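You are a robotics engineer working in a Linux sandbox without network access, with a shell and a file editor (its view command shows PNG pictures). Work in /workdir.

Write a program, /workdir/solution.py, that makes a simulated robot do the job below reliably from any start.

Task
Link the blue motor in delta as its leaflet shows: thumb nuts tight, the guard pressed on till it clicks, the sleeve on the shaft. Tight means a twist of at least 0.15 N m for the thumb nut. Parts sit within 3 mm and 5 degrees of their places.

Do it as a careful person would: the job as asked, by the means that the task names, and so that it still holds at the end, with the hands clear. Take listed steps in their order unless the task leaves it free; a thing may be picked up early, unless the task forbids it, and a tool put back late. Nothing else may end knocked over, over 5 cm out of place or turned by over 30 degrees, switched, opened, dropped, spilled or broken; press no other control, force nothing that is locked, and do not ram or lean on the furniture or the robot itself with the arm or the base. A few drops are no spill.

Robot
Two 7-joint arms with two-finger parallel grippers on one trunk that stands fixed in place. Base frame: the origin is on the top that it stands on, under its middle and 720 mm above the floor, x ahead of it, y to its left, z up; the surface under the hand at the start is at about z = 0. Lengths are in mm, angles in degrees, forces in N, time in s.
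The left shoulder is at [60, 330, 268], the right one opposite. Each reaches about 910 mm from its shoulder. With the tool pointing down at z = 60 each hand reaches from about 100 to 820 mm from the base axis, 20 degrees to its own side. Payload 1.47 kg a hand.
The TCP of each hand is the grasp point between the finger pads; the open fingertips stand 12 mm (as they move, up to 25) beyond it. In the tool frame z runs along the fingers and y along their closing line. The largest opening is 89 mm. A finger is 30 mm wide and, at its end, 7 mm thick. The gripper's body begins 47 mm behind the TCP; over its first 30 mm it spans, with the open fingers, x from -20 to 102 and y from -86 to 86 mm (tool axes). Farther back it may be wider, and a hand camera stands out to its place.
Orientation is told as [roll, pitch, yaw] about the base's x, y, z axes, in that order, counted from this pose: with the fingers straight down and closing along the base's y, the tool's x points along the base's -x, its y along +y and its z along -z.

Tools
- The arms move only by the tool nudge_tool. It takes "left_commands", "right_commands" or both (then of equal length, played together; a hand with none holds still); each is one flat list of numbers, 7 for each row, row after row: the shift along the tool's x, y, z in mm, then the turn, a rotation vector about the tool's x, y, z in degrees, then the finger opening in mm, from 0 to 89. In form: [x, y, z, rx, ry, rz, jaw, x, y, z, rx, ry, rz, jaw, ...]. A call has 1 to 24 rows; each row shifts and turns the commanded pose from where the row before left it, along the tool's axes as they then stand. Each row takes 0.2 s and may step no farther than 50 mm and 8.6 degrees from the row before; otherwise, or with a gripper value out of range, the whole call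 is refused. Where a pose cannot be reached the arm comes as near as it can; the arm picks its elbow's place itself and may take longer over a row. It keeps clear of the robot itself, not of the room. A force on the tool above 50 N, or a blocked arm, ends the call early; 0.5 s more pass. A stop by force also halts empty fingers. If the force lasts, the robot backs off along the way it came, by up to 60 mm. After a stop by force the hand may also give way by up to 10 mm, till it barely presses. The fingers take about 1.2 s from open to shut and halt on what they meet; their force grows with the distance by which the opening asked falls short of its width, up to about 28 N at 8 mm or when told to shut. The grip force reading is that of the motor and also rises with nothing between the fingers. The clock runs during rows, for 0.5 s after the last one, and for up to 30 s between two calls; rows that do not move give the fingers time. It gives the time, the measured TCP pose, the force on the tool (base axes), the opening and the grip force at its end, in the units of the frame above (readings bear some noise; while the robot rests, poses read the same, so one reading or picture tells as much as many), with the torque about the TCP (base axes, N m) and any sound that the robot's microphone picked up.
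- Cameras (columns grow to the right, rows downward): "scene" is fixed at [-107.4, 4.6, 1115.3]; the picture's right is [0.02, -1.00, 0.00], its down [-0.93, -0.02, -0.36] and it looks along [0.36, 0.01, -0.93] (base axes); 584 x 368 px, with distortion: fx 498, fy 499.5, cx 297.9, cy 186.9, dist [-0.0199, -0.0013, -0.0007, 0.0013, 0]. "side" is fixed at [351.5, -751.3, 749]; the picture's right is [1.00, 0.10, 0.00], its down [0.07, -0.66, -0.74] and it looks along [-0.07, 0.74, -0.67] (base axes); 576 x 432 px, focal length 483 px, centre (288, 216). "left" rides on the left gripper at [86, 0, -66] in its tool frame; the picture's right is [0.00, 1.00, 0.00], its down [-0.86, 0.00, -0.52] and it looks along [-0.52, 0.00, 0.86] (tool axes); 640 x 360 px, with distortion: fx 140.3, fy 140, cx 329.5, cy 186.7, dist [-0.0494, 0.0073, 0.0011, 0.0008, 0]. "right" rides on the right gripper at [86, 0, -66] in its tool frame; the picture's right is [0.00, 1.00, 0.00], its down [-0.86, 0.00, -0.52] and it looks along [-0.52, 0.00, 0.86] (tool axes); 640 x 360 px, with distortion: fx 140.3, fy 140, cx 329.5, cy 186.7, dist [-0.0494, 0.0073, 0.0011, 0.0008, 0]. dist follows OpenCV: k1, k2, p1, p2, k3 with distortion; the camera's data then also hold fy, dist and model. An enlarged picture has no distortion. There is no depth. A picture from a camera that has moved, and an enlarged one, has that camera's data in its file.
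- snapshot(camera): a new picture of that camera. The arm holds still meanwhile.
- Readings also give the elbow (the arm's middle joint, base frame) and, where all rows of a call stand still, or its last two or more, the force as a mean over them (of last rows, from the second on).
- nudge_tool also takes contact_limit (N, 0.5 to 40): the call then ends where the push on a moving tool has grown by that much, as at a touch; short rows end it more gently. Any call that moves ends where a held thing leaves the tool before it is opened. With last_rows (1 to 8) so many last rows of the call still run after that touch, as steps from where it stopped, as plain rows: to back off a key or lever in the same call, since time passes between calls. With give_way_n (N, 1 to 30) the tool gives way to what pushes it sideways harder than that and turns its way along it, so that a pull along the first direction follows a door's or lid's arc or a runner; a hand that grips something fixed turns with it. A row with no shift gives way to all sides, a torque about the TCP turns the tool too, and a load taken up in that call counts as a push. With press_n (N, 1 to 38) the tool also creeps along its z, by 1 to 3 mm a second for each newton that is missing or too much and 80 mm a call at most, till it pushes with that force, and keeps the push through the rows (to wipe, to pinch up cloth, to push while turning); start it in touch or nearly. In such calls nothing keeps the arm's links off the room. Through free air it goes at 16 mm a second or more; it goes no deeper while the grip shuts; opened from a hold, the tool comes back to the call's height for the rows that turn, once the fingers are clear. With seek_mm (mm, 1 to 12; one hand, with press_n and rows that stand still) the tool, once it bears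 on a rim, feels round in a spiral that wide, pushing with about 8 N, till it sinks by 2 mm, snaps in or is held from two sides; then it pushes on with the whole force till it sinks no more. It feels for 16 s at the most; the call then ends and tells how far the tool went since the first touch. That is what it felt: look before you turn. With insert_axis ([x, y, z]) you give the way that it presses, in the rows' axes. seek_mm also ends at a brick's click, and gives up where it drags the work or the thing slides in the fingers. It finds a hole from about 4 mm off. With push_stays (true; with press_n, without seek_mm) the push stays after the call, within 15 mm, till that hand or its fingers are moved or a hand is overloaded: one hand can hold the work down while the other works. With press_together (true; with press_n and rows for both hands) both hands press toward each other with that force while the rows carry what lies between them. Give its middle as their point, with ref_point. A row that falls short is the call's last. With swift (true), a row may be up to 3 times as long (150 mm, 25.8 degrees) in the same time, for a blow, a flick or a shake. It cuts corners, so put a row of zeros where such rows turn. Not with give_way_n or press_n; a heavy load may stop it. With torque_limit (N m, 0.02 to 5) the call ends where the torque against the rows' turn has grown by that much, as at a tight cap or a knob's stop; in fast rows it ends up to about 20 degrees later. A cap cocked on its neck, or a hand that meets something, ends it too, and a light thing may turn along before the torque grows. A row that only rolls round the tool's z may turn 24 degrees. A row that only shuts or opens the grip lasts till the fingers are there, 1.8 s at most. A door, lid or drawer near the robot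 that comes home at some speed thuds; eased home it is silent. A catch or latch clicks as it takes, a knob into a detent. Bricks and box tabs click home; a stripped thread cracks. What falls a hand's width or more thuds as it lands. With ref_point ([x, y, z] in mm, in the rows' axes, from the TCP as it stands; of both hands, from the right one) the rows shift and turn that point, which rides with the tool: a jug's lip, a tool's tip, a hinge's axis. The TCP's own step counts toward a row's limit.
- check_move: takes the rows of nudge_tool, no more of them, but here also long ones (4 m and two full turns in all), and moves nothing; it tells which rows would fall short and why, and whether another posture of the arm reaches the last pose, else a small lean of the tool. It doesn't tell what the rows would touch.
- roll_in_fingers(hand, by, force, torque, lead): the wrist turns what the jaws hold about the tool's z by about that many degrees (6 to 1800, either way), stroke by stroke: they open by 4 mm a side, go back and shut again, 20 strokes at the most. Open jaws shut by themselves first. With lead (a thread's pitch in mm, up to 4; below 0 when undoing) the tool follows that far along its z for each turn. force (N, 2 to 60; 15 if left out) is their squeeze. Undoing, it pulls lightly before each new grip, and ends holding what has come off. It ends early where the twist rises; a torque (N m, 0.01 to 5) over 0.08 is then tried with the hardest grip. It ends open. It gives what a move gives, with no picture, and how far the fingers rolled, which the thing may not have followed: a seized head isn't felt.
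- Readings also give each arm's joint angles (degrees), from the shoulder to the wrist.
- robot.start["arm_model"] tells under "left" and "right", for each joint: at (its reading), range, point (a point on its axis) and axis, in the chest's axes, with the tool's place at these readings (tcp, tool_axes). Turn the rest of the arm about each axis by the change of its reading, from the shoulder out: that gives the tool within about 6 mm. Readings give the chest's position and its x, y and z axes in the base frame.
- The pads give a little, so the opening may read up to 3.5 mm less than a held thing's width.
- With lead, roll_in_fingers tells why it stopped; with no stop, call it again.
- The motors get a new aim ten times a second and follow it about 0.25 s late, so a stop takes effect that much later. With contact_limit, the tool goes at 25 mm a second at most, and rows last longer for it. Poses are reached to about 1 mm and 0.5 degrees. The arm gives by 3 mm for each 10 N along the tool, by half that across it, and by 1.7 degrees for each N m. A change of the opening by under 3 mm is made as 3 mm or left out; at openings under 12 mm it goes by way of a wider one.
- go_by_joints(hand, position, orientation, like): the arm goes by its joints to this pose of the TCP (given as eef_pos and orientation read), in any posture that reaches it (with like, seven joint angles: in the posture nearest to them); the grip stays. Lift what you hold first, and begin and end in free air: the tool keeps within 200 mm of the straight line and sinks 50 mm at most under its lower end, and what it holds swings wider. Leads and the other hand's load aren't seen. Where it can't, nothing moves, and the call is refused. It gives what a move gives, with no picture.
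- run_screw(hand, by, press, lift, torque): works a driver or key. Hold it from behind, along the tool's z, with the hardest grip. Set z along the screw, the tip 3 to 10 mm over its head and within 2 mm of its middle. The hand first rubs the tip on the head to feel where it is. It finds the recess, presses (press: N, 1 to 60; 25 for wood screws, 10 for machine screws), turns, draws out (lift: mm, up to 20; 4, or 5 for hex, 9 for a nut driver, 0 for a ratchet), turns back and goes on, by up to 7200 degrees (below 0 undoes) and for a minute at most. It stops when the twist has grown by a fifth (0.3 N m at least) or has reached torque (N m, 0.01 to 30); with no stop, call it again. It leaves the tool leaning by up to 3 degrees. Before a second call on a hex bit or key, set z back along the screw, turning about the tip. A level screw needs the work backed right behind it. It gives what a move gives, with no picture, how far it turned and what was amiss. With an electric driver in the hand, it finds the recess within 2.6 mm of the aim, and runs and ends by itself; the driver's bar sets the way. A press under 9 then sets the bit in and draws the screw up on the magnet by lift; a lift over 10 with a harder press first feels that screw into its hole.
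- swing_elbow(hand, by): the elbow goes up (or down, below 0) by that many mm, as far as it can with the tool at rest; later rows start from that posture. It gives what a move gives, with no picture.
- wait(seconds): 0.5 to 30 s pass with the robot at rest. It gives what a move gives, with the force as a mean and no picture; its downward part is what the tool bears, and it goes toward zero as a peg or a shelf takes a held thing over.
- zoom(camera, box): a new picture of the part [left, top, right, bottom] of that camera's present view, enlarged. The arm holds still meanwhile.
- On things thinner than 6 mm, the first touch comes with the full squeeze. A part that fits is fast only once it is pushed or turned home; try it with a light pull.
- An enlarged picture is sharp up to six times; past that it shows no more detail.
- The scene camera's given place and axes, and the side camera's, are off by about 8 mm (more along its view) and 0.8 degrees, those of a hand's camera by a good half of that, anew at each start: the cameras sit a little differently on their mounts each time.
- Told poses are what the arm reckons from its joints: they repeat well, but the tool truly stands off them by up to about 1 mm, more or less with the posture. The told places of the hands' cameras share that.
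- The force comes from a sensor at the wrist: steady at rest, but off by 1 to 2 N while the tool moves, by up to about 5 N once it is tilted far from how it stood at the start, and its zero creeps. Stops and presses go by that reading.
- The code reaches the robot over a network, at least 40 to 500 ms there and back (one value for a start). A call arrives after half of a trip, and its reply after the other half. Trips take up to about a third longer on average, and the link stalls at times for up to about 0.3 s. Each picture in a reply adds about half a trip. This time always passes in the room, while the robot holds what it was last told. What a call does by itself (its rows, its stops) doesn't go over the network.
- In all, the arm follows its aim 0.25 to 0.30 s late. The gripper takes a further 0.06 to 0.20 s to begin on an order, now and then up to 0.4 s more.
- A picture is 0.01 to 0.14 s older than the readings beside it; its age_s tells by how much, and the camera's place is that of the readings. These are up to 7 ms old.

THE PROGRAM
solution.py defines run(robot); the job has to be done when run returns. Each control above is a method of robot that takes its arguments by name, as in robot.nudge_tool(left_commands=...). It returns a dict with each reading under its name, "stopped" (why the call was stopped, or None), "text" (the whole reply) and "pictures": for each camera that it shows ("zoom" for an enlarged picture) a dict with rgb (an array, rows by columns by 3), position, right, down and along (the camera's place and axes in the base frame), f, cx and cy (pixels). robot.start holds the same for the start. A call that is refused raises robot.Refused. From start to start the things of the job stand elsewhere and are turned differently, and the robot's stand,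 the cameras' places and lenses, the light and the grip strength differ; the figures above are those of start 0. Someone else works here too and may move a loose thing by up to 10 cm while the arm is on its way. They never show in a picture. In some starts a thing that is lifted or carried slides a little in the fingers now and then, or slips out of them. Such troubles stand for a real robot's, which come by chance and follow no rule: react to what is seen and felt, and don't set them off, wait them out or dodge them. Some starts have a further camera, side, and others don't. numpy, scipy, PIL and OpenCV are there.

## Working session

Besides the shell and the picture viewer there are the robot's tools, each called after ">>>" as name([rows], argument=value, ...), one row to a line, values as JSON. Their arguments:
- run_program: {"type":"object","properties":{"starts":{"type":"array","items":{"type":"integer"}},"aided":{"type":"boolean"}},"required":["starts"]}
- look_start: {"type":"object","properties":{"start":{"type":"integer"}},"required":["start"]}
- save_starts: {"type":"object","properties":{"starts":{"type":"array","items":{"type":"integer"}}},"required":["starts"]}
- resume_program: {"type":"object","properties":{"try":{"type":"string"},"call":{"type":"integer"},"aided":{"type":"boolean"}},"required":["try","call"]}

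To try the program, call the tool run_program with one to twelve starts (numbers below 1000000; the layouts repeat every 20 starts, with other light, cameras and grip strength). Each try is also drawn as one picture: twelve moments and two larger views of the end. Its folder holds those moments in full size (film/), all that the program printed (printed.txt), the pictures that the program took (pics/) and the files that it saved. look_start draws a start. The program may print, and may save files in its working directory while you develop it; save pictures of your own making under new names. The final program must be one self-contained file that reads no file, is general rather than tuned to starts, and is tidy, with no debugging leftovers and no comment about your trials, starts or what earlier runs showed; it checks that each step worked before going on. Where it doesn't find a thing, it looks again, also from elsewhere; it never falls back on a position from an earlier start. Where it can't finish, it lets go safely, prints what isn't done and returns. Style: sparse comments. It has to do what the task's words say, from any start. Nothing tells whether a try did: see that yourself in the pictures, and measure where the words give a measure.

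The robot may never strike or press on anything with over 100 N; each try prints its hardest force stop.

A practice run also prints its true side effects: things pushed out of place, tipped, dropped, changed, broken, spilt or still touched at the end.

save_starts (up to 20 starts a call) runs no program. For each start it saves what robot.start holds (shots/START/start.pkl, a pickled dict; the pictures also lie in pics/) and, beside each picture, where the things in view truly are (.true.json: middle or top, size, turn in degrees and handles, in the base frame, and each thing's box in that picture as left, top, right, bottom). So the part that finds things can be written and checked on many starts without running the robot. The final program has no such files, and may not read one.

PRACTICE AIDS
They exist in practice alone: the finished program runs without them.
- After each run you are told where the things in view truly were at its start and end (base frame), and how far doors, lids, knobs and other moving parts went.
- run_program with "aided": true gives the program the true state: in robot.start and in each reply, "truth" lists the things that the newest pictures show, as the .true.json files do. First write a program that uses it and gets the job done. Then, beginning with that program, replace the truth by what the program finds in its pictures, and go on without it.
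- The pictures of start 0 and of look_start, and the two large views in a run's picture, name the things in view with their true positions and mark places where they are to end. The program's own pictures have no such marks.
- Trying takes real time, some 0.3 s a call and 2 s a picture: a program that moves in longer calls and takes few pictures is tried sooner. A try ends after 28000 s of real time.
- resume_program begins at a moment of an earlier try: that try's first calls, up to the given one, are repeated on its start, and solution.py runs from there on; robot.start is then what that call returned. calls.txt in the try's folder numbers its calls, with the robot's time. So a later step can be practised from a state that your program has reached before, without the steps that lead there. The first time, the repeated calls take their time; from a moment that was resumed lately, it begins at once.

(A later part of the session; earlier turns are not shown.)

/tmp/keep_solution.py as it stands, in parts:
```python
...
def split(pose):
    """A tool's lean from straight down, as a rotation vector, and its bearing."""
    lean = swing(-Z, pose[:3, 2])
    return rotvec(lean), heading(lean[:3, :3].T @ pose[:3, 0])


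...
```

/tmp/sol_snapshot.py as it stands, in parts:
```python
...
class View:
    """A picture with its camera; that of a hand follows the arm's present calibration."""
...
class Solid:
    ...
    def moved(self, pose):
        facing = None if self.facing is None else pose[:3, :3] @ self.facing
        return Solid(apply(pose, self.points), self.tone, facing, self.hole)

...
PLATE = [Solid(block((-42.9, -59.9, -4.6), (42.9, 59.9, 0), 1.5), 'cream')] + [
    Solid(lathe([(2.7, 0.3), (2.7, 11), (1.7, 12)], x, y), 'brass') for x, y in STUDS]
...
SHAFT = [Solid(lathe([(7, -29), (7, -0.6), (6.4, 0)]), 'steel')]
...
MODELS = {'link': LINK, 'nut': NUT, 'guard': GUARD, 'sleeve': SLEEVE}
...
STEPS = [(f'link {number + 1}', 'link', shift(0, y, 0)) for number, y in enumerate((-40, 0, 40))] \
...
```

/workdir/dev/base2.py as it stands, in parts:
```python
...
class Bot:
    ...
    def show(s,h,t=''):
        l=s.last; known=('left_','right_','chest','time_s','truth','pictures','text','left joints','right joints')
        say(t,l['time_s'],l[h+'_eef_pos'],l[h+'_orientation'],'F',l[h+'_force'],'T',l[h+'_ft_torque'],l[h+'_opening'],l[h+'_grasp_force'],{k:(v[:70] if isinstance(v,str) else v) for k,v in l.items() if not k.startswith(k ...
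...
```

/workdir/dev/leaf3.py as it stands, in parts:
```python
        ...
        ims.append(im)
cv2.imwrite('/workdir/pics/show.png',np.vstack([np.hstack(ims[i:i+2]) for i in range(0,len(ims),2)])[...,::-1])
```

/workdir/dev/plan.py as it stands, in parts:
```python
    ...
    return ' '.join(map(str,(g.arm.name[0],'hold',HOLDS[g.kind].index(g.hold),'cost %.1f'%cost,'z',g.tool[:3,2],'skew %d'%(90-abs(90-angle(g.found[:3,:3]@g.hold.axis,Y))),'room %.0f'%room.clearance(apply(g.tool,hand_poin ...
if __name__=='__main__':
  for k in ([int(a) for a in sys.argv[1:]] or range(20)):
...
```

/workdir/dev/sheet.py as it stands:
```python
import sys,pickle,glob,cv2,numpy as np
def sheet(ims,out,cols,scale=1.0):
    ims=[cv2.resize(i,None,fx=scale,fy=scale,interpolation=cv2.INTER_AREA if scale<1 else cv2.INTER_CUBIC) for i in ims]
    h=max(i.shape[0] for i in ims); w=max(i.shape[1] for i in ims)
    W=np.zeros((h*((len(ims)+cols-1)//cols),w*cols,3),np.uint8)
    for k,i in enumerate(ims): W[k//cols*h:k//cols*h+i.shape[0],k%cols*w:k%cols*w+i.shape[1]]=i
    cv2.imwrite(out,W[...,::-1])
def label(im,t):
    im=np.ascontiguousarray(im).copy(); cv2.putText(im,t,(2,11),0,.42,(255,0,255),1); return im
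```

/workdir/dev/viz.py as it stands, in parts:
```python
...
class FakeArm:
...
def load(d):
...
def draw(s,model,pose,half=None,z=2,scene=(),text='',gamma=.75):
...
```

>>> run_program(starts=[4,6,7,13,14,12,15,16,17,18,19,10], aided=true)

```text
start 4: the program ran to its end; ended at 2248 s after 1304 calls; force stops 0; side effects: none; picture: runs/020_start4/film.png
truly, at the start (base frame, mm): blue strap link middle [144.0, -39.0, 15.0], turned 124.0 degrees; blue strap link middle [123.0, 89.0, 12.0], turned -22.0 degrees; blue strap link middle [196.0, 285.0, 15.0], turned -90.0 degrees; shaft sleeve middle [196.0, -263.0, 21.0], turned 88.0 degrees; thumb nut middle [277.0, -181.0, 21.0], turned -154.0 degrees; thumb nut middle [149.0, 28.0, 21.0], turned -41.0 degrees; thumb nut middle [199.0, -160.0, 21.0], turned 172.0 degrees; thumb nut middle [404.0, -182.0, 12.0], turned 118.0 degrees; thumb nut middle [372.0, -369.0, 21.0], turned -96.0 degrees; thumb nut middle [117.0, -156.0, 12.0], turned -128.0 degrees; clear guard middle [311.0, 258.0, 39.0], turned 113.0 degrees; blue motor middle [253.0, 2.0, 89.0], turned -90.0 degrees; motor leaflet middle [528.0, 0.0, 133.0], turned -90.0 degrees; motor kit board middle [258.0, 0.0, 7.0], turned -90.0 degrees
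truly, at the end (base frame, mm): blue strap link middle [252.0, -27.0, 160.0], turned -91.0 degrees; blue strap link middle [252.0, 53.0, 160.0], turned -91.0 degrees; blue strap link middle [252.0, 13.0, 160.0], turned -91.0 degrees; shaft sleeve middle [252.0, -106.0, 77.0], turned 0.0 degrees; thumb nut middle [273.0, 53.0, 168.0], turned -157.0 degrees; thumb nut middle [272.0, -27.0, 168.0], turned 65.0 degrees; thumb nut middle [233.0, 13.0, 168.0], turned -178.0 degrees; thumb nut middle [273.0, 13.0, 168.0], turned 171.0 degrees; thumb nut middle [232.0, -27.0, 168.0], turned -71.0 degrees; thumb nut middle [233.0, 53.0, 168.0], turned -35.0 degrees; clear guard middle [253.0, 13.0, 179.0], turned 90.0 degrees
Done: the motor is linked in delta, with guard and sleeve on.

start 6: the program ran to its end; ended at 1451 s after 810 calls; force stops 0; side effects: none; picture: runs/020_start6/film.png
truly, at the start (base frame, mm): blue strap link middle [133.0, 69.0, 15.0], turned 160.0 degrees; blue strap link middle [203.0, 326.0, 13.0], turned -155.0 degrees; blue strap link middle [196.0, 235.0, 15.0], turned -90.0 degrees; shaft sleeve middle [196.0, -313.0, 21.0], turned 89.0 degrees; thumb nut middle [132.0, -219.0, 21.0], turned 179.0 degrees; thumb nut middle [131.0, -184.0, 21.0], turned 92.0 degrees; thumb nut middle [246.0, -276.0, 21.0], turned -179.0 degrees; thumb nut middle [403.0, -178.0, 12.0], turned 97.0 degrees; thumb nut middle [259.0, -373.0, 21.0], turned 66.0 degrees; thumb nut middle [208.0, -204.0, 21.0], turned -178.0 degrees; clear guard middle [324.0, 225.0, 39.0], turned 39.0 degrees; motor leaflet middle [529.0, -9.0, 133.0], turned -90.0 degrees; blue motor middle [253.0, -48.0, 89.0], turned -90.0 degrees; spares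 board middle [322.0, -300.0, 705.0], turned -90.0 degrees; motor kit board middle [258.0, -50.0, 7.0], turned -90.0 degrees; fuses middle [330.0, -300.0, 717.0], turned 0.0 degrees
truly, at the end (base frame, mm): blue strap link middle [254.0, 3.0, 160.0], turned 89.0 degrees; blue strap link middle [253.0, -36.0, 160.0], turned -91.0 degrees; blue strap link middle [252.0, -76.0, 160.0], turned -91.0 degrees; shaft sleeve middle [252.0, -155.0, 77.0], turned -1.0 degrees; thumb nut middle [233.0, 4.0, 168.0], turned 170.0 degrees; thumb nut middle [233.0, -76.0, 168.0], turned 85.0 degrees; thumb nut middle [233.0, -36.0, 168.0], turned 167.0 degrees; thumb nut middle [273.0, -76.0, 168.0], turned 135.0 degrees; thumb nut middle [273.0, -37.0, 168.0], turned 103.0 degrees; thumb nut middle [273.0, 3.0, 168.0], turned 174.0 degrees; clear guard middle [253.0, -36.0, 179.0], turned 90.0 degrees
Done: the motor is linked in delta, with guard and sleeve on.

start 7: the program ran to its end; ended at 1321 s after 780 calls; force stops 0; side effects: none; picture: runs/020_start7/film.png
truly, at the start (base frame, mm): blue strap link middle [172.0, 142.0, 13.0], turned 60.0 degrees; blue strap link middle [170.0, 223.0, 8.0], turned 180.0 degrees; blue strap link middle [203.0, 467.0, 15.0], turned 119.0 degrees; shaft sleeve middle [246.0, -163.0, 21.0], turned 86.0 degrees; thumb nut middle [429.0, -159.0, 21.0], turned -32.0 degrees; thumb nut middle [297.0, -88.0, 21.0], turned -122.0 degrees; thumb nut middle [297.0, -45.0, 21.0], turned 171.0 degrees; thumb nut middle [396.0, -90.0, 21.0], turned 74.0 degrees; thumb nut middle [338.0, -94.0, 21.0], turned 117.0 degrees; thumb nut middle [330.0, -227.0, 21.0], turned 28.0 degrees; clear guard middle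 [376.0, 351.0, 39.0], turned 35.0 degrees; blue motor middle [303.0, 102.0, 89.0], turned -90.0 degrees; motor kit board middle [308.0, 100.0, 7.0], turned -90.0 degrees; motor leaflet middle [567.0, 115.0, 133.0], turned -90.0 degrees
truly, at the end (base frame, mm): blue strap link middle [303.0, 112.0, 160.0], turned -90.0 degrees; blue strap link middle [303.0, 152.0, 160.0], turned -90.0 degrees; blue strap link middle [303.0, 73.0, 160.0], turned 90.0 degrees; shaft sleeve middle [303.0, -6.0, 77.0], turned 1.0 degrees; thumb nut middle [323.0, 72.0, 168.0], turned -28.0 degrees; thumb nut middle [283.0, 112.0, 168.0], turned -135.0 degrees; thumb nut middle [323.0, 112.0, 168.0], turned 175.0 degrees; thumb nut middle [283.0, 152.0, 168.0], turned 53.0 degrees; thumb nut middle [323.0, 152.0, 168.0], turned 138.0 degrees; thumb nut middle [283.0, 72.0, 168.0], turned 20.0 degrees; clear guard middle [303.0, 112.0, 179.0], turned -90.0 degrees
Done: the motor is linked in delta, with guard and sleeve on.

start 13: the program ran to its end; ended at 2273 s after 1587 calls; force stops 0; side effects: none; picture: runs/020_start13/film.png
truly, at the start (base frame, mm): blue strap link middle [140.0, 215.0, 15.0], turned 4.0 degrees; blue strap link middle [196.0, 335.0, 15.0], turned -90.0 degrees; blue strap link middle [184.0, 407.0, 15.0], turned -166.0 degrees; shaft sleeve middle [196.0, -163.0, 21.0], turned 88.0 degrees; thumb nut middle [138.0, 52.0, 21.0], turned -101.0 degrees; thumb nut middle [226.0, -93.0, 21.0], turned 159.0 degrees; thumb nut middle [342.0, -254.0, 21.0], turned -138.0 degrees; thumb nut middle [360.0, 36.0, 21.0], turned 79.0 degrees; thumb nut middle [100.0, -69.0, 10.0], turned 96.0 degrees; thumb nut middle [386.0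, -231.0, 21.0], turned -16.0 degrees; clear guard middle [322.0, 346.0, 39.0], turned 73.0 degrees; motor leaflet middle [513.0, 138.0, 133.0], turned -91.0 degrees; blue motor middle [253.0, 102.0, 89.0], turned -90.0 degrees; links middle [330.0, -72.0, 717.0], turned 0.0 degrees; spares board middle [322.0, -150.0, 705.0], turned -90.0 degrees; motor kit board middle [258.0, 100.0, 7.0], turned -90.0 degrees
truly, at the end (base frame, mm): blue strap link middle [287.0, 88.0, 160.0], turned -80.0 degrees; blue strap link middle [274.0, 166.0, 160.0], turned -81.0 degrees; blue strap link middle [281.0, 127.0, 160.0], turned 100.0 degrees; shaft sleeve middle [300.0, 10.0, 77.0], turned 10.0 degrees; thumb nut middle [307.0, 91.0, 168.0], turned -103.0 degrees; thumb nut middle [261.0, 123.0, 168.0], turned 137.0 degrees; thumb nut middle [300.0, 130.0, 168.0], turned -109.0 degrees; thumb nut middle [293.0, 169.0, 168.0], turned 86.0 degrees; thumb nut middle [254.0, 163.0, 168.0], turned 157.0 degrees; thumb nut middle [267.0, 84.0, 168.0], turned 9.0 degrees; clear guard middle [280.0, 127.0, 179.0], turned 100.0 degrees
Done: the motor is linked in delta, with guard and sleeve on.

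start 14: the program ran to its end; ended at 1464 s after 736 calls; force stops 0; side effects: none; picture: runs/020_start14/film.png
truly, at the start (base frame, mm): blue strap link middle [361.0, -43.0, 15.0], turned 112.0 degrees; blue strap link middle [316.0, 173.0, 14.0], turned 1.0 degrees; blue strap link middle [303.0, 109.0, 15.0], turned -112.0 degrees; shaft sleeve middle [296.0, -462.0, 21.0], turned 87.0 degrees; thumb nut middle [333.0, -424.0, 21.0], turned 163.0 degrees; thumb nut middle [458.0, -490.0, 21.0], turned -13.0 degrees; thumb nut middle [255.0, -273.0, 21.0], turned -153.0 degrees; thumb nut middle [511.0, -152.0, 10.0], turned -73.0 degrees; thumb nut middle [256.0, -350.0, 21.0], turned 93.0 degrees; thumb nut middle [329.0, -568.0, 21.0], turned 98.0 degrees; clear guard middle [437.0, 122.0, 39.0], turned 138.0 degrees; blue motor middle [353.0, -198.0, 89.0], turned -90.0 degrees; motor kit board middle [358.0, -200.0, 7.0], turned -90.0 degrees
truly, at the end (base frame, mm): blue strap link middle [354.0, -143.0, 160.0], turned 91.0 degrees; blue strap link middle [355.0, -183.0, 160.0], turned -90.0 degrees; blue strap link middle [356.0, -222.0, 160.0], turned -90.0 degrees; shaft sleeve middle [356.0, -301.0, 77.0], turned 1.0 degrees; thumb nut middle [375.0, -182.0, 168.0], turned 154.0 degrees; thumb nut middle [375.0, -222.0, 168.0], turned -20.0 degrees; thumb nut middle [374.0, -142.0, 168.0], turned 94.0 degrees; thumb nut middle [334.0, -143.0, 168.0], turned -143.0 degrees; thumb nut middle [335.0, -223.0, 168.0], turned 85.0 degrees; thumb nut middle [335.0, -183.0, 168.0], turned 106.0 degrees; clear guard middle [355.0, -183.0, 179.0], turned 91.0 degrees
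Done: the motor is linked in delta, with guard and sleeve on.

start 12: the program ran to its end; ended at 1197 s after 695 calls; force stops 0; side effects: none; picture: runs/020_start12/film.png
truly, at the start (base frame, mm): blue strap link middle [236.0, -26.0, 15.0], turned 14.0 degrees; blue strap link middle [256.0, 164.0, 15.0], turned -83.0 degrees; blue strap link middle [295.0, 354.0, 15.0], turned -138.0 degrees; shaft sleeve middle [296.0, -263.0, 21.0], turned 88.0 degrees; thumb nut middle [351.0, -188.0, 21.0], turned 31.0 degrees; thumb nut middle [451.0, -361.0, 21.0], turned 162.0 degrees; thumb nut middle [499.0, -288.0, 12.0], turned -145.0 degrees; thumb nut middle [465.0, -89.0, 21.0], turned -43.0 degrees; thumb nut middle [230.0, -122.0, 21.0], turned -24.0 degrees; thumb nut middle [411.0, -329.0, 21.0], turned 169.0 degrees; clear guard middle [476.0, 302.0, 39.0], turned -31.0 degrees; blue motor middle [353.0, 2.0, 89.0], turned -90.0 degrees; links middle [430.0, -172.0, 717.0], turned 0.0 degrees; spares board middle [422.0, -250.0, 705.0], turned -90.0 degrees; motor kit board middle [358.0, 0.0, 7.0], turned -90.0 degrees; fuses middle [430.0, -250.0, 717.0], turned 0.0 degrees
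truly, at the end (base frame, mm): blue strap link middle [353.0, 56.0, 160.0], turned 90.0 degrees; blue strap link middle [353.0, 16.0, 160.0], turned -90.0 degrees; blue strap link middle [353.0, -24.0, 160.0], turned -90.0 degrees; shaft sleeve middle [353.0, -103.0, 77.0], turned -180.0 degrees; thumb nut middle [373.0, 56.0, 168.0], turned 33.0 degrees; thumb nut middle [373.0, 16.0, 168.0], turned 175.0 degrees; thumb nut middle [333.0, 56.0, 168.0], turned -59.0 degrees; thumb nut middle [373.0, -24.0, 168.0], turned -50.0 degrees; thumb nut middle [333.0, -24.0, 168.0], turned -27.0 degrees; thumb nut middle [333.0, 16.0, 168.0], turned 161.0 degrees; clear guard middle [353.0, 16.0, 179.0], turned -90.0 degrees
Done: the motor is linked in delta, with guard and sleeve on.

start 15: the program ran to its end; ended at 1360 s after 935 calls; force stops 0; side effects: none; picture: runs/020_start15/film.png
truly, at the start (base frame, mm): blue strap link middle [233.0, 18.0, 15.0], turned 100.0 degrees; blue strap link middle [206.0, 128.0, 8.0], turned 17.0 degrees; blue strap link middle [261.0, 369.0, 15.0], turned -75.0 degrees; shaft sleeve middle [296.0, -262.0, 21.0], turned 86.0 degrees; thumb nut middle [518.0, -206.0, 10.0], turned 79.0 degrees; thumb nut middle [361.0, -223.0, 21.0], turned 141.0 degrees; thumb nut middle [435.0, -381.0, 12.0], turned 1.0 degrees; thumb nut middle [496.0, 61.0, 12.0], turned -96.0 degrees; thumb nut middle [182.0, -56.0, 12.0], turned -108.0 degrees; thumb nut middle [366.0, -267.0, 21.0], turned -171.0 degrees; clear guard middle [414.0, 291.0, 39.0], turned 72.0 degrees; blue motor middle [353.0, 2.0, 89.0], turned -90.0 degrees; motor kit board middle [358.0, 0.0, 7.0], turned -90.0 degrees; spares board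 middle [422.0, -250.0, 705.0], turned -90.0 degrees; motor leaflet middle [628.0, -37.0, 133.0], turned -89.0 degrees
truly, at the end (base frame, mm): blue strap link middle [352.0, -30.0, 161.0], turned -91.0 degrees; blue strap link middle [456.0, 475.0, 6.0], turned 135.0 degrees; blue strap link middle [352.0, 10.0, 161.0], turned -90.0 degrees; shaft sleeve middle [296.0, -263.0, 21.0], turned 82.0 degrees; thumb nut middle [518.0, -206.0, 10.0], turned 79.0 degrees; thumb nut middle [361.0, -223.0, 21.0], turned 141.0 degrees; thumb nut middle [435.0, -381.0, 12.0], turned 1.0 degrees; thumb nut middle [496.0, 61.0, 12.0], turned -96.0 degrees; thumb nut middle [182.0, -56.0, 12.0], turned -108.0 degrees; thumb nut middle [366.0, -267.0, 21.0], turned -171.0 degrees; clear guard middle [414.0, 291.0, 39.0], turned 72.0 degrees
Stopped: no further link can be found and taken up
Not done: link 3, thumb nut 1, thumb nut 2, thumb nut 3, thumb nut 4, thumb nut 5, thumb nut 6, guard, shaft sleeve

start 16: the program ran to its end; ended at 1367 s after 965 calls; force stops 0; side effects: none; picture: runs/020_start16/film.png
truly, at the start (base frame, mm): blue strap link middle [144.0, 81.0, 15.0], turned 17.0 degrees; blue strap link middle [200.0, 193.0, 15.0], turned -149.0 degrees; blue strap link middle [199.0, 272.0, 15.0], turned 101.0 degrees; shaft sleeve middle [196.0, -263.0, 21.0], turned 87.0 degrees; thumb nut middle [115.0, -89.0, 12.0], turned 145.0 degrees; thumb nut middle [306.0, -271.0, 21.0], turned 149.0 degrees; thumb nut middle [419.0, -358.0, 10.0], turned 81.0 degrees; thumb nut middle [356.0, 65.0, 21.0], turned 17.0 degrees; thumb nut middle [354.0, -233.0, 21.0], turned 162.0 degrees; thumb nut middle [182.0, -169.0, 21.0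], turned -97.0 degrees; clear guard middle [364.0, 317.0, 39.0], turned 43.0 degrees; blue motor middle [253.0, 2.0, 89.0], turned -90.0 degrees; motor leaflet middle [516.0, -1.0, 133.0], turned -91.0 degrees; motor kit board middle [258.0, 0.0, 7.0], turned -90.0 degrees; spares board middle [322.0, -250.0, 705.0], turned -90.0 degrees; links middle [330.0, -172.0, 717.0], turned 0.0 degrees
truly, at the end (base frame, mm): blue strap link middle [252.0, 10.0, 161.0], turned -91.0 degrees; blue strap link middle [486.0, 471.0, 6.0], turned 135.0 degrees; blue strap link middle [253.0, -29.0, 161.0], turned 90.0 degrees; shaft sleeve middle [196.0, -263.0, 21.0], turned 76.0 degrees; thumb nut middle [115.0, -89.0, 12.0], turned 145.0 degrees; thumb nut middle [306.0, -271.0, 21.0], turned 150.0 degrees; thumb nut middle [419.0, -358.0, 10.0], turned 81.0 degrees; thumb nut middle [356.0, 65.0, 21.0], turned 17.0 degrees; thumb nut middle [354.0, -233.0, 21.0], turned 162.0 degrees; thumb nut middle [182.0, -169.0, 21.0], turned -97.0 degrees; clear guard middle [364.0, 317.0, 39.0], turned 43.0 degrees
Stopped: no further link can be found and taken up
Not done: link 3, thumb nut 1, thumb nut 2, thumb nut 3, thumb nut 4, thumb nut 5, thumb nut 6, guard, shaft sleeve

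start 17: the program ran to its end; ended at 1290 s after 854 calls; force stops 0; side effects: none; picture: runs/020_start17/film.png
truly, at the start (base frame, mm): blue strap link middle [113.0, -12.0, 10.0], turned 27.0 degrees; blue strap link middle [252.0, 261.0, 15.0], turned 39.0 degrees; blue strap link middle [196.0, 185.0, 15.0], turned -90.0 degrees; shaft sleeve middle [196.0, -363.0, 21.0], turned 87.0 degrees; thumb nut middle [129.0, -235.0, 21.0], turned 87.0 degrees; thumb nut middle [297.0, -373.0, 21.0], turned -69.0 degrees; thumb nut middle [246.0, -319.0, 21.0], turned -97.0 degrees; thumb nut middle [340.0, -286.0, 21.0], turned -99.0 degrees; thumb nut middle [132.0, -165.0, 21.0], turned 83.0 degrees; thumb nut middle [178.0, -262.0, 21.0], turned 20.0 degrees; clear guard middle [322.0, 150.0, 39.0], turned 101.0 degrees; blue motor middle [253.0, -98.0, 89.0], turned -90.0 degrees; motor leaflet middle [519.0, -192.0, 133.0], turned -94.0 degrees; motor kit board middle [258.0, -100.0, 7.0], turned -90.0 degrees
truly, at the end (base frame, mm): blue strap link middle [252.0, -46.0, 160.0], turned 90.0 degrees; blue strap link middle [252.0, -126.0, 160.0], turned 89.0 degrees; blue strap link middle [253.0, -86.0, 160.0], turned -90.0 degrees; shaft sleeve middle [252.0, -204.0, 77.0], turned 0.0 degrees; thumb nut middle [233.0, -85.0, 168.0], turned 70.0 degrees; thumb nut middle [232.0, -125.0, 168.0], turned -9.0 degrees; thumb nut middle [233.0, -45.0, 168.0], turned -114.0 degrees; thumb nut middle [272.0, -126.0, 168.0], turned -105.0 degrees; thumb nut middle [273.0, -86.0, 168.0], turned 57.0 degrees; thumb nut middle [273.0, -46.0, 168.0], turned 32.0 degrees; clear guard middle [253.0, -86.0, 179.0], turned 90.0 degrees
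Done: the motor is linked in delta, with guard and sleeve on.

start 18: the program ran to its end; ended at 2089 s after 1291 calls; force stops 0; side effects: none; picture: runs/020_start18/film.png
truly, at the start (base frame, mm): blue strap link middle [220.0, 76.0, 13.0], turned -68.0 degrees; blue strap link middle [296.0, 235.0, 15.0], turned -90.0 degrees; blue strap link middle [296.0, 285.0, 15.0], turned -90.0 degrees; shaft sleeve middle [296.0, -263.0, 21.0], turned 85.0 degrees; thumb nut middle [237.0, -115.0, 21.0], turned -124.0 degrees; thumb nut middle [474.0, -261.0, 21.0], turned -173.0 degrees; thumb nut middle [322.0, -195.0, 21.0], turned -145.0 degrees; thumb nut middle [461.0, -71.0, 21.0], turned -47.0 degrees; thumb nut middle [416.0, -418.0, 12.0], turned -35.0 degrees; thumb nut middle [353.0, -300.0, 21.0], turned 24.0 degrees; clear guard middle [413.0, 266.0, 39.0], turned 47.0 degrees; blue motor middle [353.0, 2.0, 89.0], turned -90.0 degrees; motor kit board middle [358.0, 0.0, 7.0], turned -90.0 degrees
truly, at the end (base frame, mm): blue strap link middle [353.0, 49.0, 160.0], turned -90.0 degrees; blue strap link middle [353.0, 9.0, 160.0], turned -90.0 degrees; blue strap link middle [353.0, -30.0, 160.0], turned -91.0 degrees; shaft sleeve middle [296.0, -263.0, 21.0], turned 85.0 degrees; thumb nut middle [333.0, -31.0, 168.0], turned -117.0 degrees; thumb nut middle [373.0, 9.0, 168.0], turned 175.0 degrees; thumb nut middle [333.0, 9.0, 168.0], turned -158.0 degrees; thumb nut middle [373.0, -31.0, 168.0], turned -68.0 degrees; thumb nut middle [333.0, 49.0, 174.0], turned 67.0 degrees; thumb nut middle [373.0, 49.0, 168.0], turned 60.0 degrees; clear guard middle [413.0, 266.0, 39.0], turned 47.0 degrees
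Stopped: no further nut can be found and taken up
Not done: thumb nut 6, guard, shaft sleeve

start 19: the program ran to its end; ended at 1095 s after 654 calls; force stops 0; side effects: none; picture: runs/020_start19/film.png
truly, at the start (base frame, mm): blue strap link middle [183.0, -176.0, 15.0], turned -45.0 degrees; blue strap link middle [246.0, 185.0, 15.0], turned -90.0 degrees; blue strap link middle [246.0, 235.0, 15.0], turned -90.0 degrees; shaft sleeve middle [246.0, -313.0, 21.0], turned 88.0 degrees; thumb nut middle [355.0, -281.0, 21.0], turned 148.0 degrees; thumb nut middle [444.0, -431.0, 12.0], turned 18.0 degrees; thumb nut middle [206.0, -83.0, 21.0], turned -43.0 degrees; thumb nut middle [436.0, -66.0, 21.0], turned 65.0 degrees; thumb nut middle [291.0, -220.0, 21.0], turned 0.0 degrees; thumb nut middle [420.0, -364.0, 21.0], turned 177.0 degrees; clear guard middle [358.0, 276.0, 39.0], turned -65.0 degrees; blue motor middle [303.0, -48.0, 89.0], turned -90.0 degrees; motor kit board middle [308.0, -50.0, 7.0], turned -90.0 degrees; motor leaflet middle [572.0, -166.0, 133.0], turned -90.0 degrees
truly, at the end (base frame, mm): blue strap link middle [303.0, 5.0, 160.0], turned 90.0 degrees; blue strap link middle [303.0, -74.0, 160.0], turned -91.0 degrees; blue strap link middle [303.0, -35.0, 160.0], turned -91.0 degrees; shaft sleeve middle [302.0, -153.0, 77.0], turned 180.0 degrees; thumb nut middle [323.0, 5.0, 168.0], turned 122.0 degrees; thumb nut middle [323.0, -75.0, 168.0], turned 75.0 degrees; thumb nut middle [283.0, 6.0, 168.0], turned -132.0 degrees; thumb nut middle [283.0, -74.0, 168.0], turned 60.0 degrees; thumb nut middle [283.0, -34.0, 168.0], turned 60.0 degrees; thumb nut middle [323.0, -35.0, 168.0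], turned -166.0 degrees; clear guard middle [303.0, -35.0, 179.0], turned -90.0 degrees
Done: the motor is linked in delta, with guard and sleeve on.

start 10: the program ran to its end; ended at 3073 s after 1619 calls; force stops 0; side effects: none; picture: runs/020_start10/film.png
truly, at the start (base frame, mm): blue strap link middle [217.0, 231.0, 15.0], turned -73.0 degrees; blue strap link middle [142.0, 111.0, 15.0], turned 166.0 degrees; blue strap link middle [196.0, 285.0, 15.0], turned -90.0 degrees; shaft sleeve middle [196.0, -263.0, 21.0], turned 88.0 degrees; thumb nut middle [227.0, -158.0, 21.0], turned 113.0 degrees; thumb nut middle [226.0, -381.0, 12.0], turned -142.0 degrees; thumb nut middle [180.0, -149.0, 21.0], turned -179.0 degrees; thumb nut middle [350.0, 43.0, 21.0], turned -54.0 degrees; thumb nut middle [302.0, -314.0, 21.0], turned 88.0 degrees; thumb nut middle [408.0, -390.0, 10.0], turned 45.0 degrees; clear guard middle [317.0, 282.0, 39.0], turned -93.0 degrees; motor leaflet middle [527.0, -26.0, 133.0], turned -90.0 degrees; blue motor middle [253.0, 2.0, 89.0], turned -90.0 degrees; motor kit board middle [258.0, 0.0, 7.0], turned -90.0 degrees
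truly, at the end (base frame, mm): blue strap link middle [247.0, -36.0, 161.0], turned -94.0 degrees; blue strap link middle [253.0, 43.0, 161.0], turned 86.0 degrees; blue strap link middle [250.0, 3.0, 161.0], turned -94.0 degrees; shaft sleeve middle [197.0, -262.0, 21.0], turned 81.0 degrees; thumb nut middle [333.0, -305.0, 21.0], turned -67.0 degrees; thumb nut middle [226.0, -381.0, 12.0], turned -142.0 degrees; thumb nut middle [309.0, -479.0, 12.0], turned 112.0 degrees; thumb nut middle [268.0, -38.0, 174.0], turned -106.0 degrees; thumb nut middle [334.0, -182.0, 21.0], turned -157.0 degrees; thumb nut middle [408.0, -390.0, 10.0], turned 45.0 degrees; clear guard middle [317.0, 283.0, 39.0], turned -93.0 degrees
Stopped: the thumb nut 1 could not be fitted
Not done: thumb nut 1, thumb nut 2, thumb nut 3, thumb nut 4, thumb nut 5, thumb nut 6, guard, shaft sleeve
```

```bash
cd /workdir; cat dev/cover1.txt; for k in 4 6 7 13 14 12 15 16 17 18 19 10; do echo "--- $k $(tail -1 runs/020_start$k/log.txt)"; grep -E "WARN|=====|put_down$|put_down " runs/020_start$k/log.txt | sed -E 's/attempt ======== //; s/ real.*//; s/thumb //' | cut -c1-34 | tr '\n' '|' | cut -c1-1500; echo; done
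```

```text
104
16 17 link M [253. -90.] at [118.  25.   7.] loc [-135.  115.] tilt 90 x-81 z-171 r hold 1 cost 9.7 z [-0.19 -0.12 -0.97] skew 5 room 10 str 396 seat [] rel [4.0] 0.6s
24 16 nut M [253.  10.] at [ 477. -238.   10.] loc [ 224. -248.] tilt 90 x124 z124 r hold 16 cost 12.4 z [ 0.01  0.22 -0.97] skew 5 room 5 str 416 seat [] rel [3.5] 0.8s
34 5 nut M [253. -40.] at [ 322. -467.   12.] loc [  69. -427.] tilt 180 x54 z-36 r hold 7 cost 9.8 z [ 0.66  0.53 -0.53] skew 0 room 20 str 309 seat [] rel [4.7, 7.1] 50.7s
36 2 nut M [353. -40.] at [ 188. -113.   12.] loc [-165.  -73.] tilt 180 x141 z51 r hold 7 cost 9.8 z [-0.5   0.68 -0.53] skew 0 room 13 str 283 seat [] rel [4.5, 7.1] 47.5s
41 7 link M [303. 110.] at [170. 211.   7.] loc [-133.  101.] tilt 90 x88 z-2 l hold 8 cost 11.5 z [-0.21  0.01 -0.98] skew 0 room 9 str 190 seat [] rel [4.0] 4.8s
44 18 nut M [353.  10.] at [507.  99.  10.] loc [154.  89.] tilt 90 x-95 z-95 NONE 5.0s
68 15 nut M [353.  10.] at [178. -65.  11.] loc [-175.  -75.] tilt 180 x139 z49 l hold 10 cost 9.7 z [-0.16 -0.83 -0.53] skew 0 room 15 str 262 seat [] rel [4.5, 7.1] 26.6s
75 8 link M [253.  10.] at [122. 134.   7.] loc [-131.  124.] tilt 90 x75 z-15 l hold 8 cost 12.0 z [ 0.41 -0.03 -0.91] skew 5 room 20 str 195 seat [] rel [4.0] 3.1s
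76 16 nut M [253.  10.] at [ 305. -421.   12.] loc [  52. -431.] tilt 180 x-158 z112 r hold 1 cost 9.6 z [ 0.1  -0.84 -0.53] skew 0 room 15 str 277 seat [] rel [4.5, 7.1] 32.3s
91 7 nut M [303. 110.] at [ 370. -325.   12.] loc [  67. -435.] tilt 180 x127 z37 r hold 6 cost 9.6 z [ 0.51 -0.68 -0.53] skew 0 room 15 str 275 seat [] rel [4.5, 7.1] 26.0s
92 10 nut M [253.  10.] at [ 314. -427.   12.] loc [  61. -437.] tilt 180 x-12 z-102 r hold 11 cost 9.6 z [ 0.04 -0.85 -0.53] skew 0 room 15 str 294 seat [] rel [4.5, 7.1] 6.7s
108 17 nut M [253. -90.] at [  75. -166.   12.] loc [-178.  -76.] tilt 180 x142 z52 r hold 3 cost 9.8 z [ 0.84  0.1  -0.53] skew 0 room 17 str 270 seat [] rel [4.7, 7.1] 16.3s
127 17 nut M [253. -90.] at [ 322. -520.   12.] loc [  69. -430.] tilt 180 x175 z85 r hold 0 cost 9.6 z [-0.08 -0.84 -0.53] skew 0 room 15 str 304 seat [] rel [4.5, 7.1] 13.2s
134 14 nut M [ 353. -190.] at [ 184. -249.   12.] loc [-169.  -59.] tilt 180 x-179 z91 r hold 11 cost 10.0 z [ 0.23 -0.82 -0.53] skew 0 room 20 str 319 seat [] rel [4.7, 7.1] 11.3s
201 13 link M [253. 110.] at [144. 264.  15.] loc [-109.  154.] tilt 0 x-92 z0 NONE 1.4s
222 15 nut M [353.  10.] at [ 407. -425.   12.] loc [  54. -435.] tilt 180 x139 z49 r hold 8 cost 9.6 z [ 0.28 -0.8  -0.53] skew 0 room 15 str 315 seat [] rel [4.5, 7.1] 11.3s
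280 8 link M [253.  10.] at [150.   4.  15.] loc [-103.   -6.] tilt 0 x113 z0 NONE 1.8s
282 9 nut M [253. -40.] at [ 490. -285.   10.] loc [ 237. -245.] tilt 90 x107 z107 r hold 16 cost 11.0 z [-0.04  0.85 -0.53] skew 0 room 20 str 486 seat [] rel [4.0] 1.9s
291 19 nut M [303. -40.] at [ 128. -107.   12.] loc [-175.  -67.] tilt 180 x-2 z-92 r hold 5 cost 9.9 z [ 0.83  0.19 -0.53] skew 0 room 20 str 253 seat [] rel [4.7, 7.1] 19.5s
done
--- 4 END real=3215 cpu=475
link 1 t=88.0|link 2 t=187.8|pick -> WARN|link 2 t=224.1|pick -> WARN|link 2 t=263.2|look_again WARN link [195.83 285.7|recheck -> WARN gone|link 2 t=291.1|put_down |put_down -> [360.  470.    0.8] z[|link 2 t=344.4|look_again WARN link [360.   470. |recheck -> WARN gone|link 2 t=352.7|look_again WARN link [359.02 468.9|recheck -> WARN gone|link 2 t=378.6|look_again WARN link [358.95 468.6|recheck -> WARN gone|link 2 t=401.7|look_again WARN link [358.83 469.1|recheck -> WARN gone|link 2 t=425.0|link 3 t=498.1|link 3 t=915.3|nut 1 t=1186.5|nut 2 t=1327.8|nut 3 t=1479.2|nut 4 t=1618.0|nut 5 t=1751.8|nut 6 t=1883.4|guard t=2032.9|look_for_dropped WARN|guard t=2066.3|shaft sleeve t=2108.4|pick -> WARN|shaft sleeve t=2134.6|put_down |put_down -> [ 373.4 -393.4    9.6]|shaft sleeve t=2171.2|

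--- 6 END real=2040 cpu=137
link 1 t=95.8|link 2 t=181.2|link 3 t=226.1|nut 1 t=267.9|nut 2 t=420.6|nut 3 t=573.4|nut 4 t=711.8|nut 5 t=852.7|nut 6 t=1002.9|guard t=1149.9|shaft sleeve t=1203.6|put_down |put_down -> [ 360.  -438.7   10.2]|shaft sleeve t=1245.0|look_again WARN sleeve [ 360.   -4|recheck -> WARN gone|shaft sleeve t=1252.2|

--- 7 END real=1949 cpu=162
link 1 t=88.1|link 2 t=140.1|put_down |put_down -> [210.  -30.    8.4] z[|link 2 t=182.6|link 3 t=210.6|put_down |put_down -> [535.  470.   -0.4] z[|link 3 t=264.8|nut 1 t=295.9|nut 2 t=447.5|nut 3 t=584.7|nut 4 t=737.6|sight_held -> #452 WARN lost [ 0.4|look_for_dropped WARN|pick -> WARN|nut 4 t=759.5|nut 5 t=898.3|nut 6 t=1024.2|guard t=1194.9|shaft sleeve t=1240.5|

--- 13 END real=3497 cpu=623
link 1 t=151.8|approach -> WARN no grasp|look_again WARN link [140.54 214.4|link 1 t=175.9|put_down |put_down -> [485.  470.    1.2] z[|link 1 t=237.6|link 2 t=289.1|pick -> WARN|link 2 t=439.9|look_again WARN link [184.26 407.0|recheck -> WARN gone|link 2 t=461.4|link 3 t=625.6|put_down |put_down -> [485.  470.   -0.2] z[|link 3 t=837.6|look_again WARN link [485.   470. |recheck -> WARN gone|link 3 t=843.2|look_again WARN link [484.6  469.6|recheck -> WARN gone|link 3 t=860.8|look_again WARN link [485.19 469.0|recheck -> WARN gone|link 3 t=881.8|look_again WARN link [484.91 469.2|recheck -> WARN gone|link 3 t=894.1|sight_motor -> #931 WARN [253.3 10|sight_motor -> #935 WARN [253.3 10|sight_motor -> #939 WARN [253.3 10|link 3 t=1221.5|nut 1 t=1287.3|nut 2 t=1405.1|nut 3 t=1534.1|nut 4 t=1653.2|nut 5 t=1770.8|nut 6 t=1904.1|put_down |put_down -> [ 368.2 -213.1   19.4]|nut 6 t=1978.8|guard t=2102.0|sight_held -> #1491 WARN lost [-0.|look_for_dropped WARN|pick -> WARN|guard t=2129.7|shaft sleeve t=2162.4|put_down |put_down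 -> [ 343.7 -204.9   19.5]|shaft sleeve t=2210.7|

--- 14 END real=2092 cpu=164
link 1 t=98.8|link 2 t=157.1|put_down |put_down -> [185.   45.    0.1] z[|link 2 t=203.1|link 3 t=237.8|put_down |put_down -> [ 435.  -380.     8.5]|link 3 t=277.9|nut 1 t=313.4|nut 2 t=459.2|nut 3 t=613.8|nut 4 t=754.1|nut 5 t=890.6|nut 6 t=1078.7|put_down |put_down -> [ 428.8 -389.7   19.1]|nut 6 t=1146.9|guard t=1314.8|shaft sleeve t=1384.1|

--- 12 END real=1685 cpu=103
link 1 t=79.7|link 2 t=142.2|link 3 t=174.9|put_down |put_down -> [185.   -5.    0.6] z[|link 3 t=209.9|nut 1 t=238.7|nut 2 t=368.3|nut 3 t=512.6|pick -> WARN|nut 3 t=532.0|nut 4 t=658.8|nut 5 t=789.9|nut 6 t=923.5|look_again WARN nut [ 498.26 -288.|recheck -> WARN gone|nut 6 t=936.4|guard t=1068.0|shaft sleeve t=1119.1|

--- 15 END real=2343 cpu=622
link 1 t=84.4|link 2 t=157.8|link 3 t=197.8|pick -> WARN|link 3 t=214.3|pick -> WARN|link 3 t=234.9|put_down |put_down -> [460.  470.    0.6] z[|link 3 t=277.5|look_again WARN link [460.   470. |recheck -> WARN gone|link 3 t=287.3|look_again WARN link [455.33 474.4|recheck -> WARN gone|link 3 t=306.9|look_again WARN link [456.91 474.2|recheck -> WARN gone|link 3 t=326.7|look_again WARN link [455.99 475.2|recheck -> WARN gone|link 3 t=346.9|link 3 t=728.5|look_again WARN link [456.49 473.8|recheck -> WARN gone|link 3 t=947.6|look_again WARN link [456.42 474.5|recheck -> WARN gone|link 3 t=967.8|look_again WARN link [456.56 475.2|recheck -> WARN gone|link 3 t=986.8|look_again WARN link [456.42 474.8|recheck -> WARN gone|link 3 t=1004.9|

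--- 16 END real=2365 cpu=602
link 1 t=91.6|link 2 t=154.0|put_down |put_down -> [485.  470.   -0.6] z[|link 2 t=189.3|look_again WARN link [485.   470. |recheck -> WARN gone|link 2 t=194.3|look_again WARN link [485.82 470.7|recheck -> WARN gone|link 2 t=214.7|look_again WARN link [486.51 470.7|recheck -> WARN gone|link 2 t=233.2|put_down |put_down -> [285.  470.   -0.6] z[|link 2 t=290.7|link 3 t=337.7|approach -> WARN no grasp|look_again WARN link [485.93 470.4|link 3 t=349.1|link 3 t=705.3|approach -> WARN no grasp|look_again WARN link [485.98 470.5|link 3 t=998.5|approach -> WARN no grasp|look_again WARN link [486.52 470.3|link 3 t=1016.0|approach -> WARN no grasp|look_again WARN link [486.26 470.4|link 3 t=1036.0|approach -> WARN no grasp|look_again WARN link [486.21 470.6|link 3 t=1053.2|

--- 17 END real=1942 cpu=159
link 1 t=136.4|link 2 t=176.7|link 3 t=218.3|nut 1 t=268.7|nut 2 t=381.7|nut 3 t=504.7|nut 4 t=633.2|nut 5 t=760.6|nut 6 t=880.2|guard t=1094.1|shaft sleeve t=1141.0|put_down |put_down -> [ 268.7 -429.9   18.8]|shaft sleeve t=1223.5|

--- 18 END real=2905 cpu=579
link 1 t=159.9|link 2 t=200.4|link 3 t=232.9|nut 1 t=263.1|nut 2 t=408.3|nut 3 t=548.6|nut 4 t=680.2|nut 5 t=813.9|nut 6 t=947.1|put_down |put_down -> [ 418.1 -288.1   22.1]|nut 6 t=1045.3|tighten -> WARN|finish_part -> WARN|nut 6 t=1109.2|nut 6 t=1496.1|look_again WARN nut [454.98 -52.01|recheck -> WARN gone|nut 6 t=1628.8|look_again WARN nut [454.9  -51.89|recheck -> WARN gone|nut 6 t=1731.0|

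--- 19 END real=1577 cpu=81
link 1 t=73.8|link 2 t=134.4|link 3 t=162.5|nut 1 t=210.8|nut 2 t=338.5|nut 3 t=458.0|nut 4 t=583.9|nut 5 t=711.5|nut 6 t=831.7|guard t=957.4|shaft sleeve t=1005.7|

--- 10 END real=4510 cpu=409
link 1 t=92.0|link 2 t=156.0|link 3 t=190.6|put_down |put_down -> [360.  470.    1.2] z[|link 3 t=232.3|nut 1 t=259.2|insert -> WARN off [0.73 1.73 3.62|look_for_dropped WARN|nut 1 t=304.7|put_down |put_down -> [ 310.  -480.     0.5]|nut 1 t=482.1|put_down |put_down -> [ 335.  -180.     9.9]|nut 1 t=635.2|put_down |put_down -> [ 335.  -305.     9.9]|nut 1 t=781.6|put_down |put_down -> [ 310.  -480.     0.5]|nut 1 t=931.1|put_down |put_down -> [ 335.  -180.     9.9]|nut 1 t=1073.9|put_down |put_down -> [ 335.  -305.     9.9]|nut 1 t=1219.6|put_down |put_down -> [ 310.  -480.     0.5]|nut 1 t=1362.5|put_down |put_down -> [ 335.  -180.     9.9]|nut 1 t=1502.5|put_down |put_down -> [ 335.  -305.     9.9]|nut 1 t=1644.8|put_down |put_down -> [ 310.  -480.     0.5]|nut 1 t=1791.1|put_down |put_down -> [ 335.  -180.     9.9]|nut 1 t=1933.3|put_down |put_down -> [ 335.  -305.     9.9]|nut 1 t=2068.6|put_down |put_down -> [ 310.  -480.     0.5]|nut 1 t=2215.7|put_down |put_down -> [ 335.  -180.     9.9]|nut 1 t=2356.7|put_down |put_down -> [ 335.  -305.     9.9]|nut 1 t=2493.1|put_down |put_down -> [ 310.  -480.     0.5]|nut 1 t=2641.6|put_down |put_down -> [ 335.  -180.     9.9]|nut 1 t=2785.8|put_down |put_down -> [ 335.  -305.     9.9]|nut 1 t=2922.6|put_down |put_down -> [ 310.  -480.     0.5]|
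```

```bash
cd /workdir; grep -n -B3 -A1 "look_again WARN" runs/020_start{4,13,15,16,6,12}/log.txt | grep examine | cut -c1-150
```

```text
runs/020_start4/log.txt-179-examine -> #157 link [203.5 275.8  17.5] tilt 90 x165 merit 0.00
runs/020_start4/log.txt-235-examine -> #199 link [360.5 470.5   0.4] tilt 180 x45 merit 0.58
runs/020_start4/log.txt-269-examine -> #218 link [358.8 468.9   6.2] tilt 0 x45 merit 0.57
runs/020_start4/log.txt-298-examine -> #234 link [358.7 469.    6.2] tilt 0 x45 merit 0.57
runs/020_start4/log.txt-327-examine -> #250 link [359.3 469.    6.2] tilt 0 x45 merit 0.58
runs/020_start13/log.txt-399-examine -> #318 link [194.3 416.5  16.6] tilt 90 x-12 merit 0.00
runs/020_start13/log.txt-823-examine -> #626 link [484.1 469.6   5.2] tilt 0 x45 merit 0.45
runs/020_start13/log.txt-849-examine -> #641 link [483.7 469.7   5.2] tilt 0 x45 merit 0.47
runs/020_start13/log.txt-879-examine -> #658 link [483.8 469.6   5.2] tilt 0 x45 merit 0.46
runs/020_start13/log.txt-899-examine -> #670 link [484.4 469.8   5.2] tilt 0 x44 merit 0.46
runs/020_start15/log.txt-202-examine -> #165 link [456.1 474.7   6. ] tilt 0 x45 merit 0.47
runs/020_start15/log.txt-231-examine -> #181 link [456.3 474.3   6. ] tilt 0 x45 merit 0.46
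runs/020_start15/log.txt-260-examine -> #197 link [455.9 474.2   6. ] tilt 0 x45 merit 0.43
runs/020_start15/log.txt-289-examine -> #213 link [455.9 474.7   6. ] tilt 0 x45 merit 0.45
runs/020_start15/log.txt-894-examine -> #618 link [455.4 474.5   5.7] tilt 0 x45 merit 0.45
runs/020_start15/log.txt-925-examine -> #636 link [455.7 474.5   5.7] tilt 0 x45 merit 0.46
runs/020_start15/log.txt-954-examine -> #652 link [455.7 474.4   5.7] tilt 0 x45 merit 0.45
runs/020_start15/log.txt-982-examine -> #668 link [456.1 474.2   5.8] tilt 0 x45 merit 0.40
runs/020_start16/log.txt-150-examine -> #126 link [485.  469.4   4.8] tilt 0 x45 merit 0.55
runs/020_start16/log.txt-181-examine -> #143 link [484.7 469.1   4.8] tilt 0 x45 merit 0.55
runs/020_start16/log.txt-208-examine -> #158 link [486.1 470.5  -0.4] tilt 180 x45 merit 0.58
runs/020_start16/log.txt-298-examine -> #219 link [485.9 470.4  -0.7] tilt 180 x45 merit 0.61
runs/020_start16/log.txt-956-examine -> #673 link [486.  470.6  -0.7] tilt 180 x45 merit 0.61
runs/020_start16/log.txt-984-examine -> #688 link [486.5 470.3  -0.6] tilt 180 x45 merit 0.57
runs/020_start16/log.txt-1016-examine -> #705 link [486.3 470.4  -0.2] tilt 180 x45 merit 0.58
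runs/020_start16/log.txt-1044-examine -> #720 link [486.2 470.7  -0.5] tilt 180 x45 merit 0.59
runs/020_start6/log.txt-774-examine -> #682 sleeve [ 369.8 -447.3   15.6] tilt 180 x-0 merit 0.03
runs/020_start12/log.txt-630-examine -> #546 nut [ 491.7 -295.2   15.1] tilt 125 x180 merit 0.18
```

```bash
cd /workdir/dev; cat > show2.py <<'EOF'
"""show2.py run:n run:n ... [raw]: zooms with their best fits"""
from viz import *
raw='raw' in sys.argv; ims=[]; cache={}
def shot(spec):
    run,n=spec.split(':'); 
    if run not in cache: cache[run]=pickle.load(open(glob.glob(f'/workdir/runs/{run.replace("s","_start")}/shots.pkl')[0],'rb'))
    s=next(x for x in cache[run] if x['n']==int(n))
    s['pic']['rgb']=cv2.imdecode(s['pic']['jpg'],1)[...,::-1].copy()
    a=FakeArm(s['arm']); a.mount=s['mount']; a.white=s['white']; a.opening=s['jaw']; s['view']=View(s['pic'],a,s['tool']); return s
def assembly(s): return list(PLATE)+[x.moved(st[2]) for st in STEPS[:s['done']] for x in MODELS[st[1]]]
def mosaic(ims,cols=None):
    H=max(i.shape[0] for i in ims); W=max(i.shape[1] for i in ims); cols=cols or (2 if len(ims)<=6 else 3)
    out=np.zeros((H*((len(ims)+cols-1)//cols),W*cols,3),np.uint8)
    for k,i in enumerate(ims): out[k//cols*H:k//cols*H+i.shape[0],k%cols*W:k%cols*W+i.shape[1]]=i
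    cv2.imwrite('/workdir/pics/show.png',out[...,::-1])
if __name__=='__main__':
    for spec in [a for a in sys.argv[1:] if ':' in a]:
        s=shot(spec)
        if s['fits'] and not raw:
            k,pose,sc=max(s['fits'],key=lambda f:f[2])
            model=MODELS.get(k) or (SHAFT if k=='shaft' else assembly(s))
            ims.append(draw(s,model,pose,z=1,text=f"{spec} {s['tag']} {k} {sc:.2f}"))
        else: ims.append(draw(s,None,None,z=1,text=f"{spec} {s['tag']}"))
    mosaic(ims)
EOF
python3 show2.py 020s4:199 020s13:626 020s15:165 020s16:219 020s4:157 020s13:318
```

```text
(no output)
```

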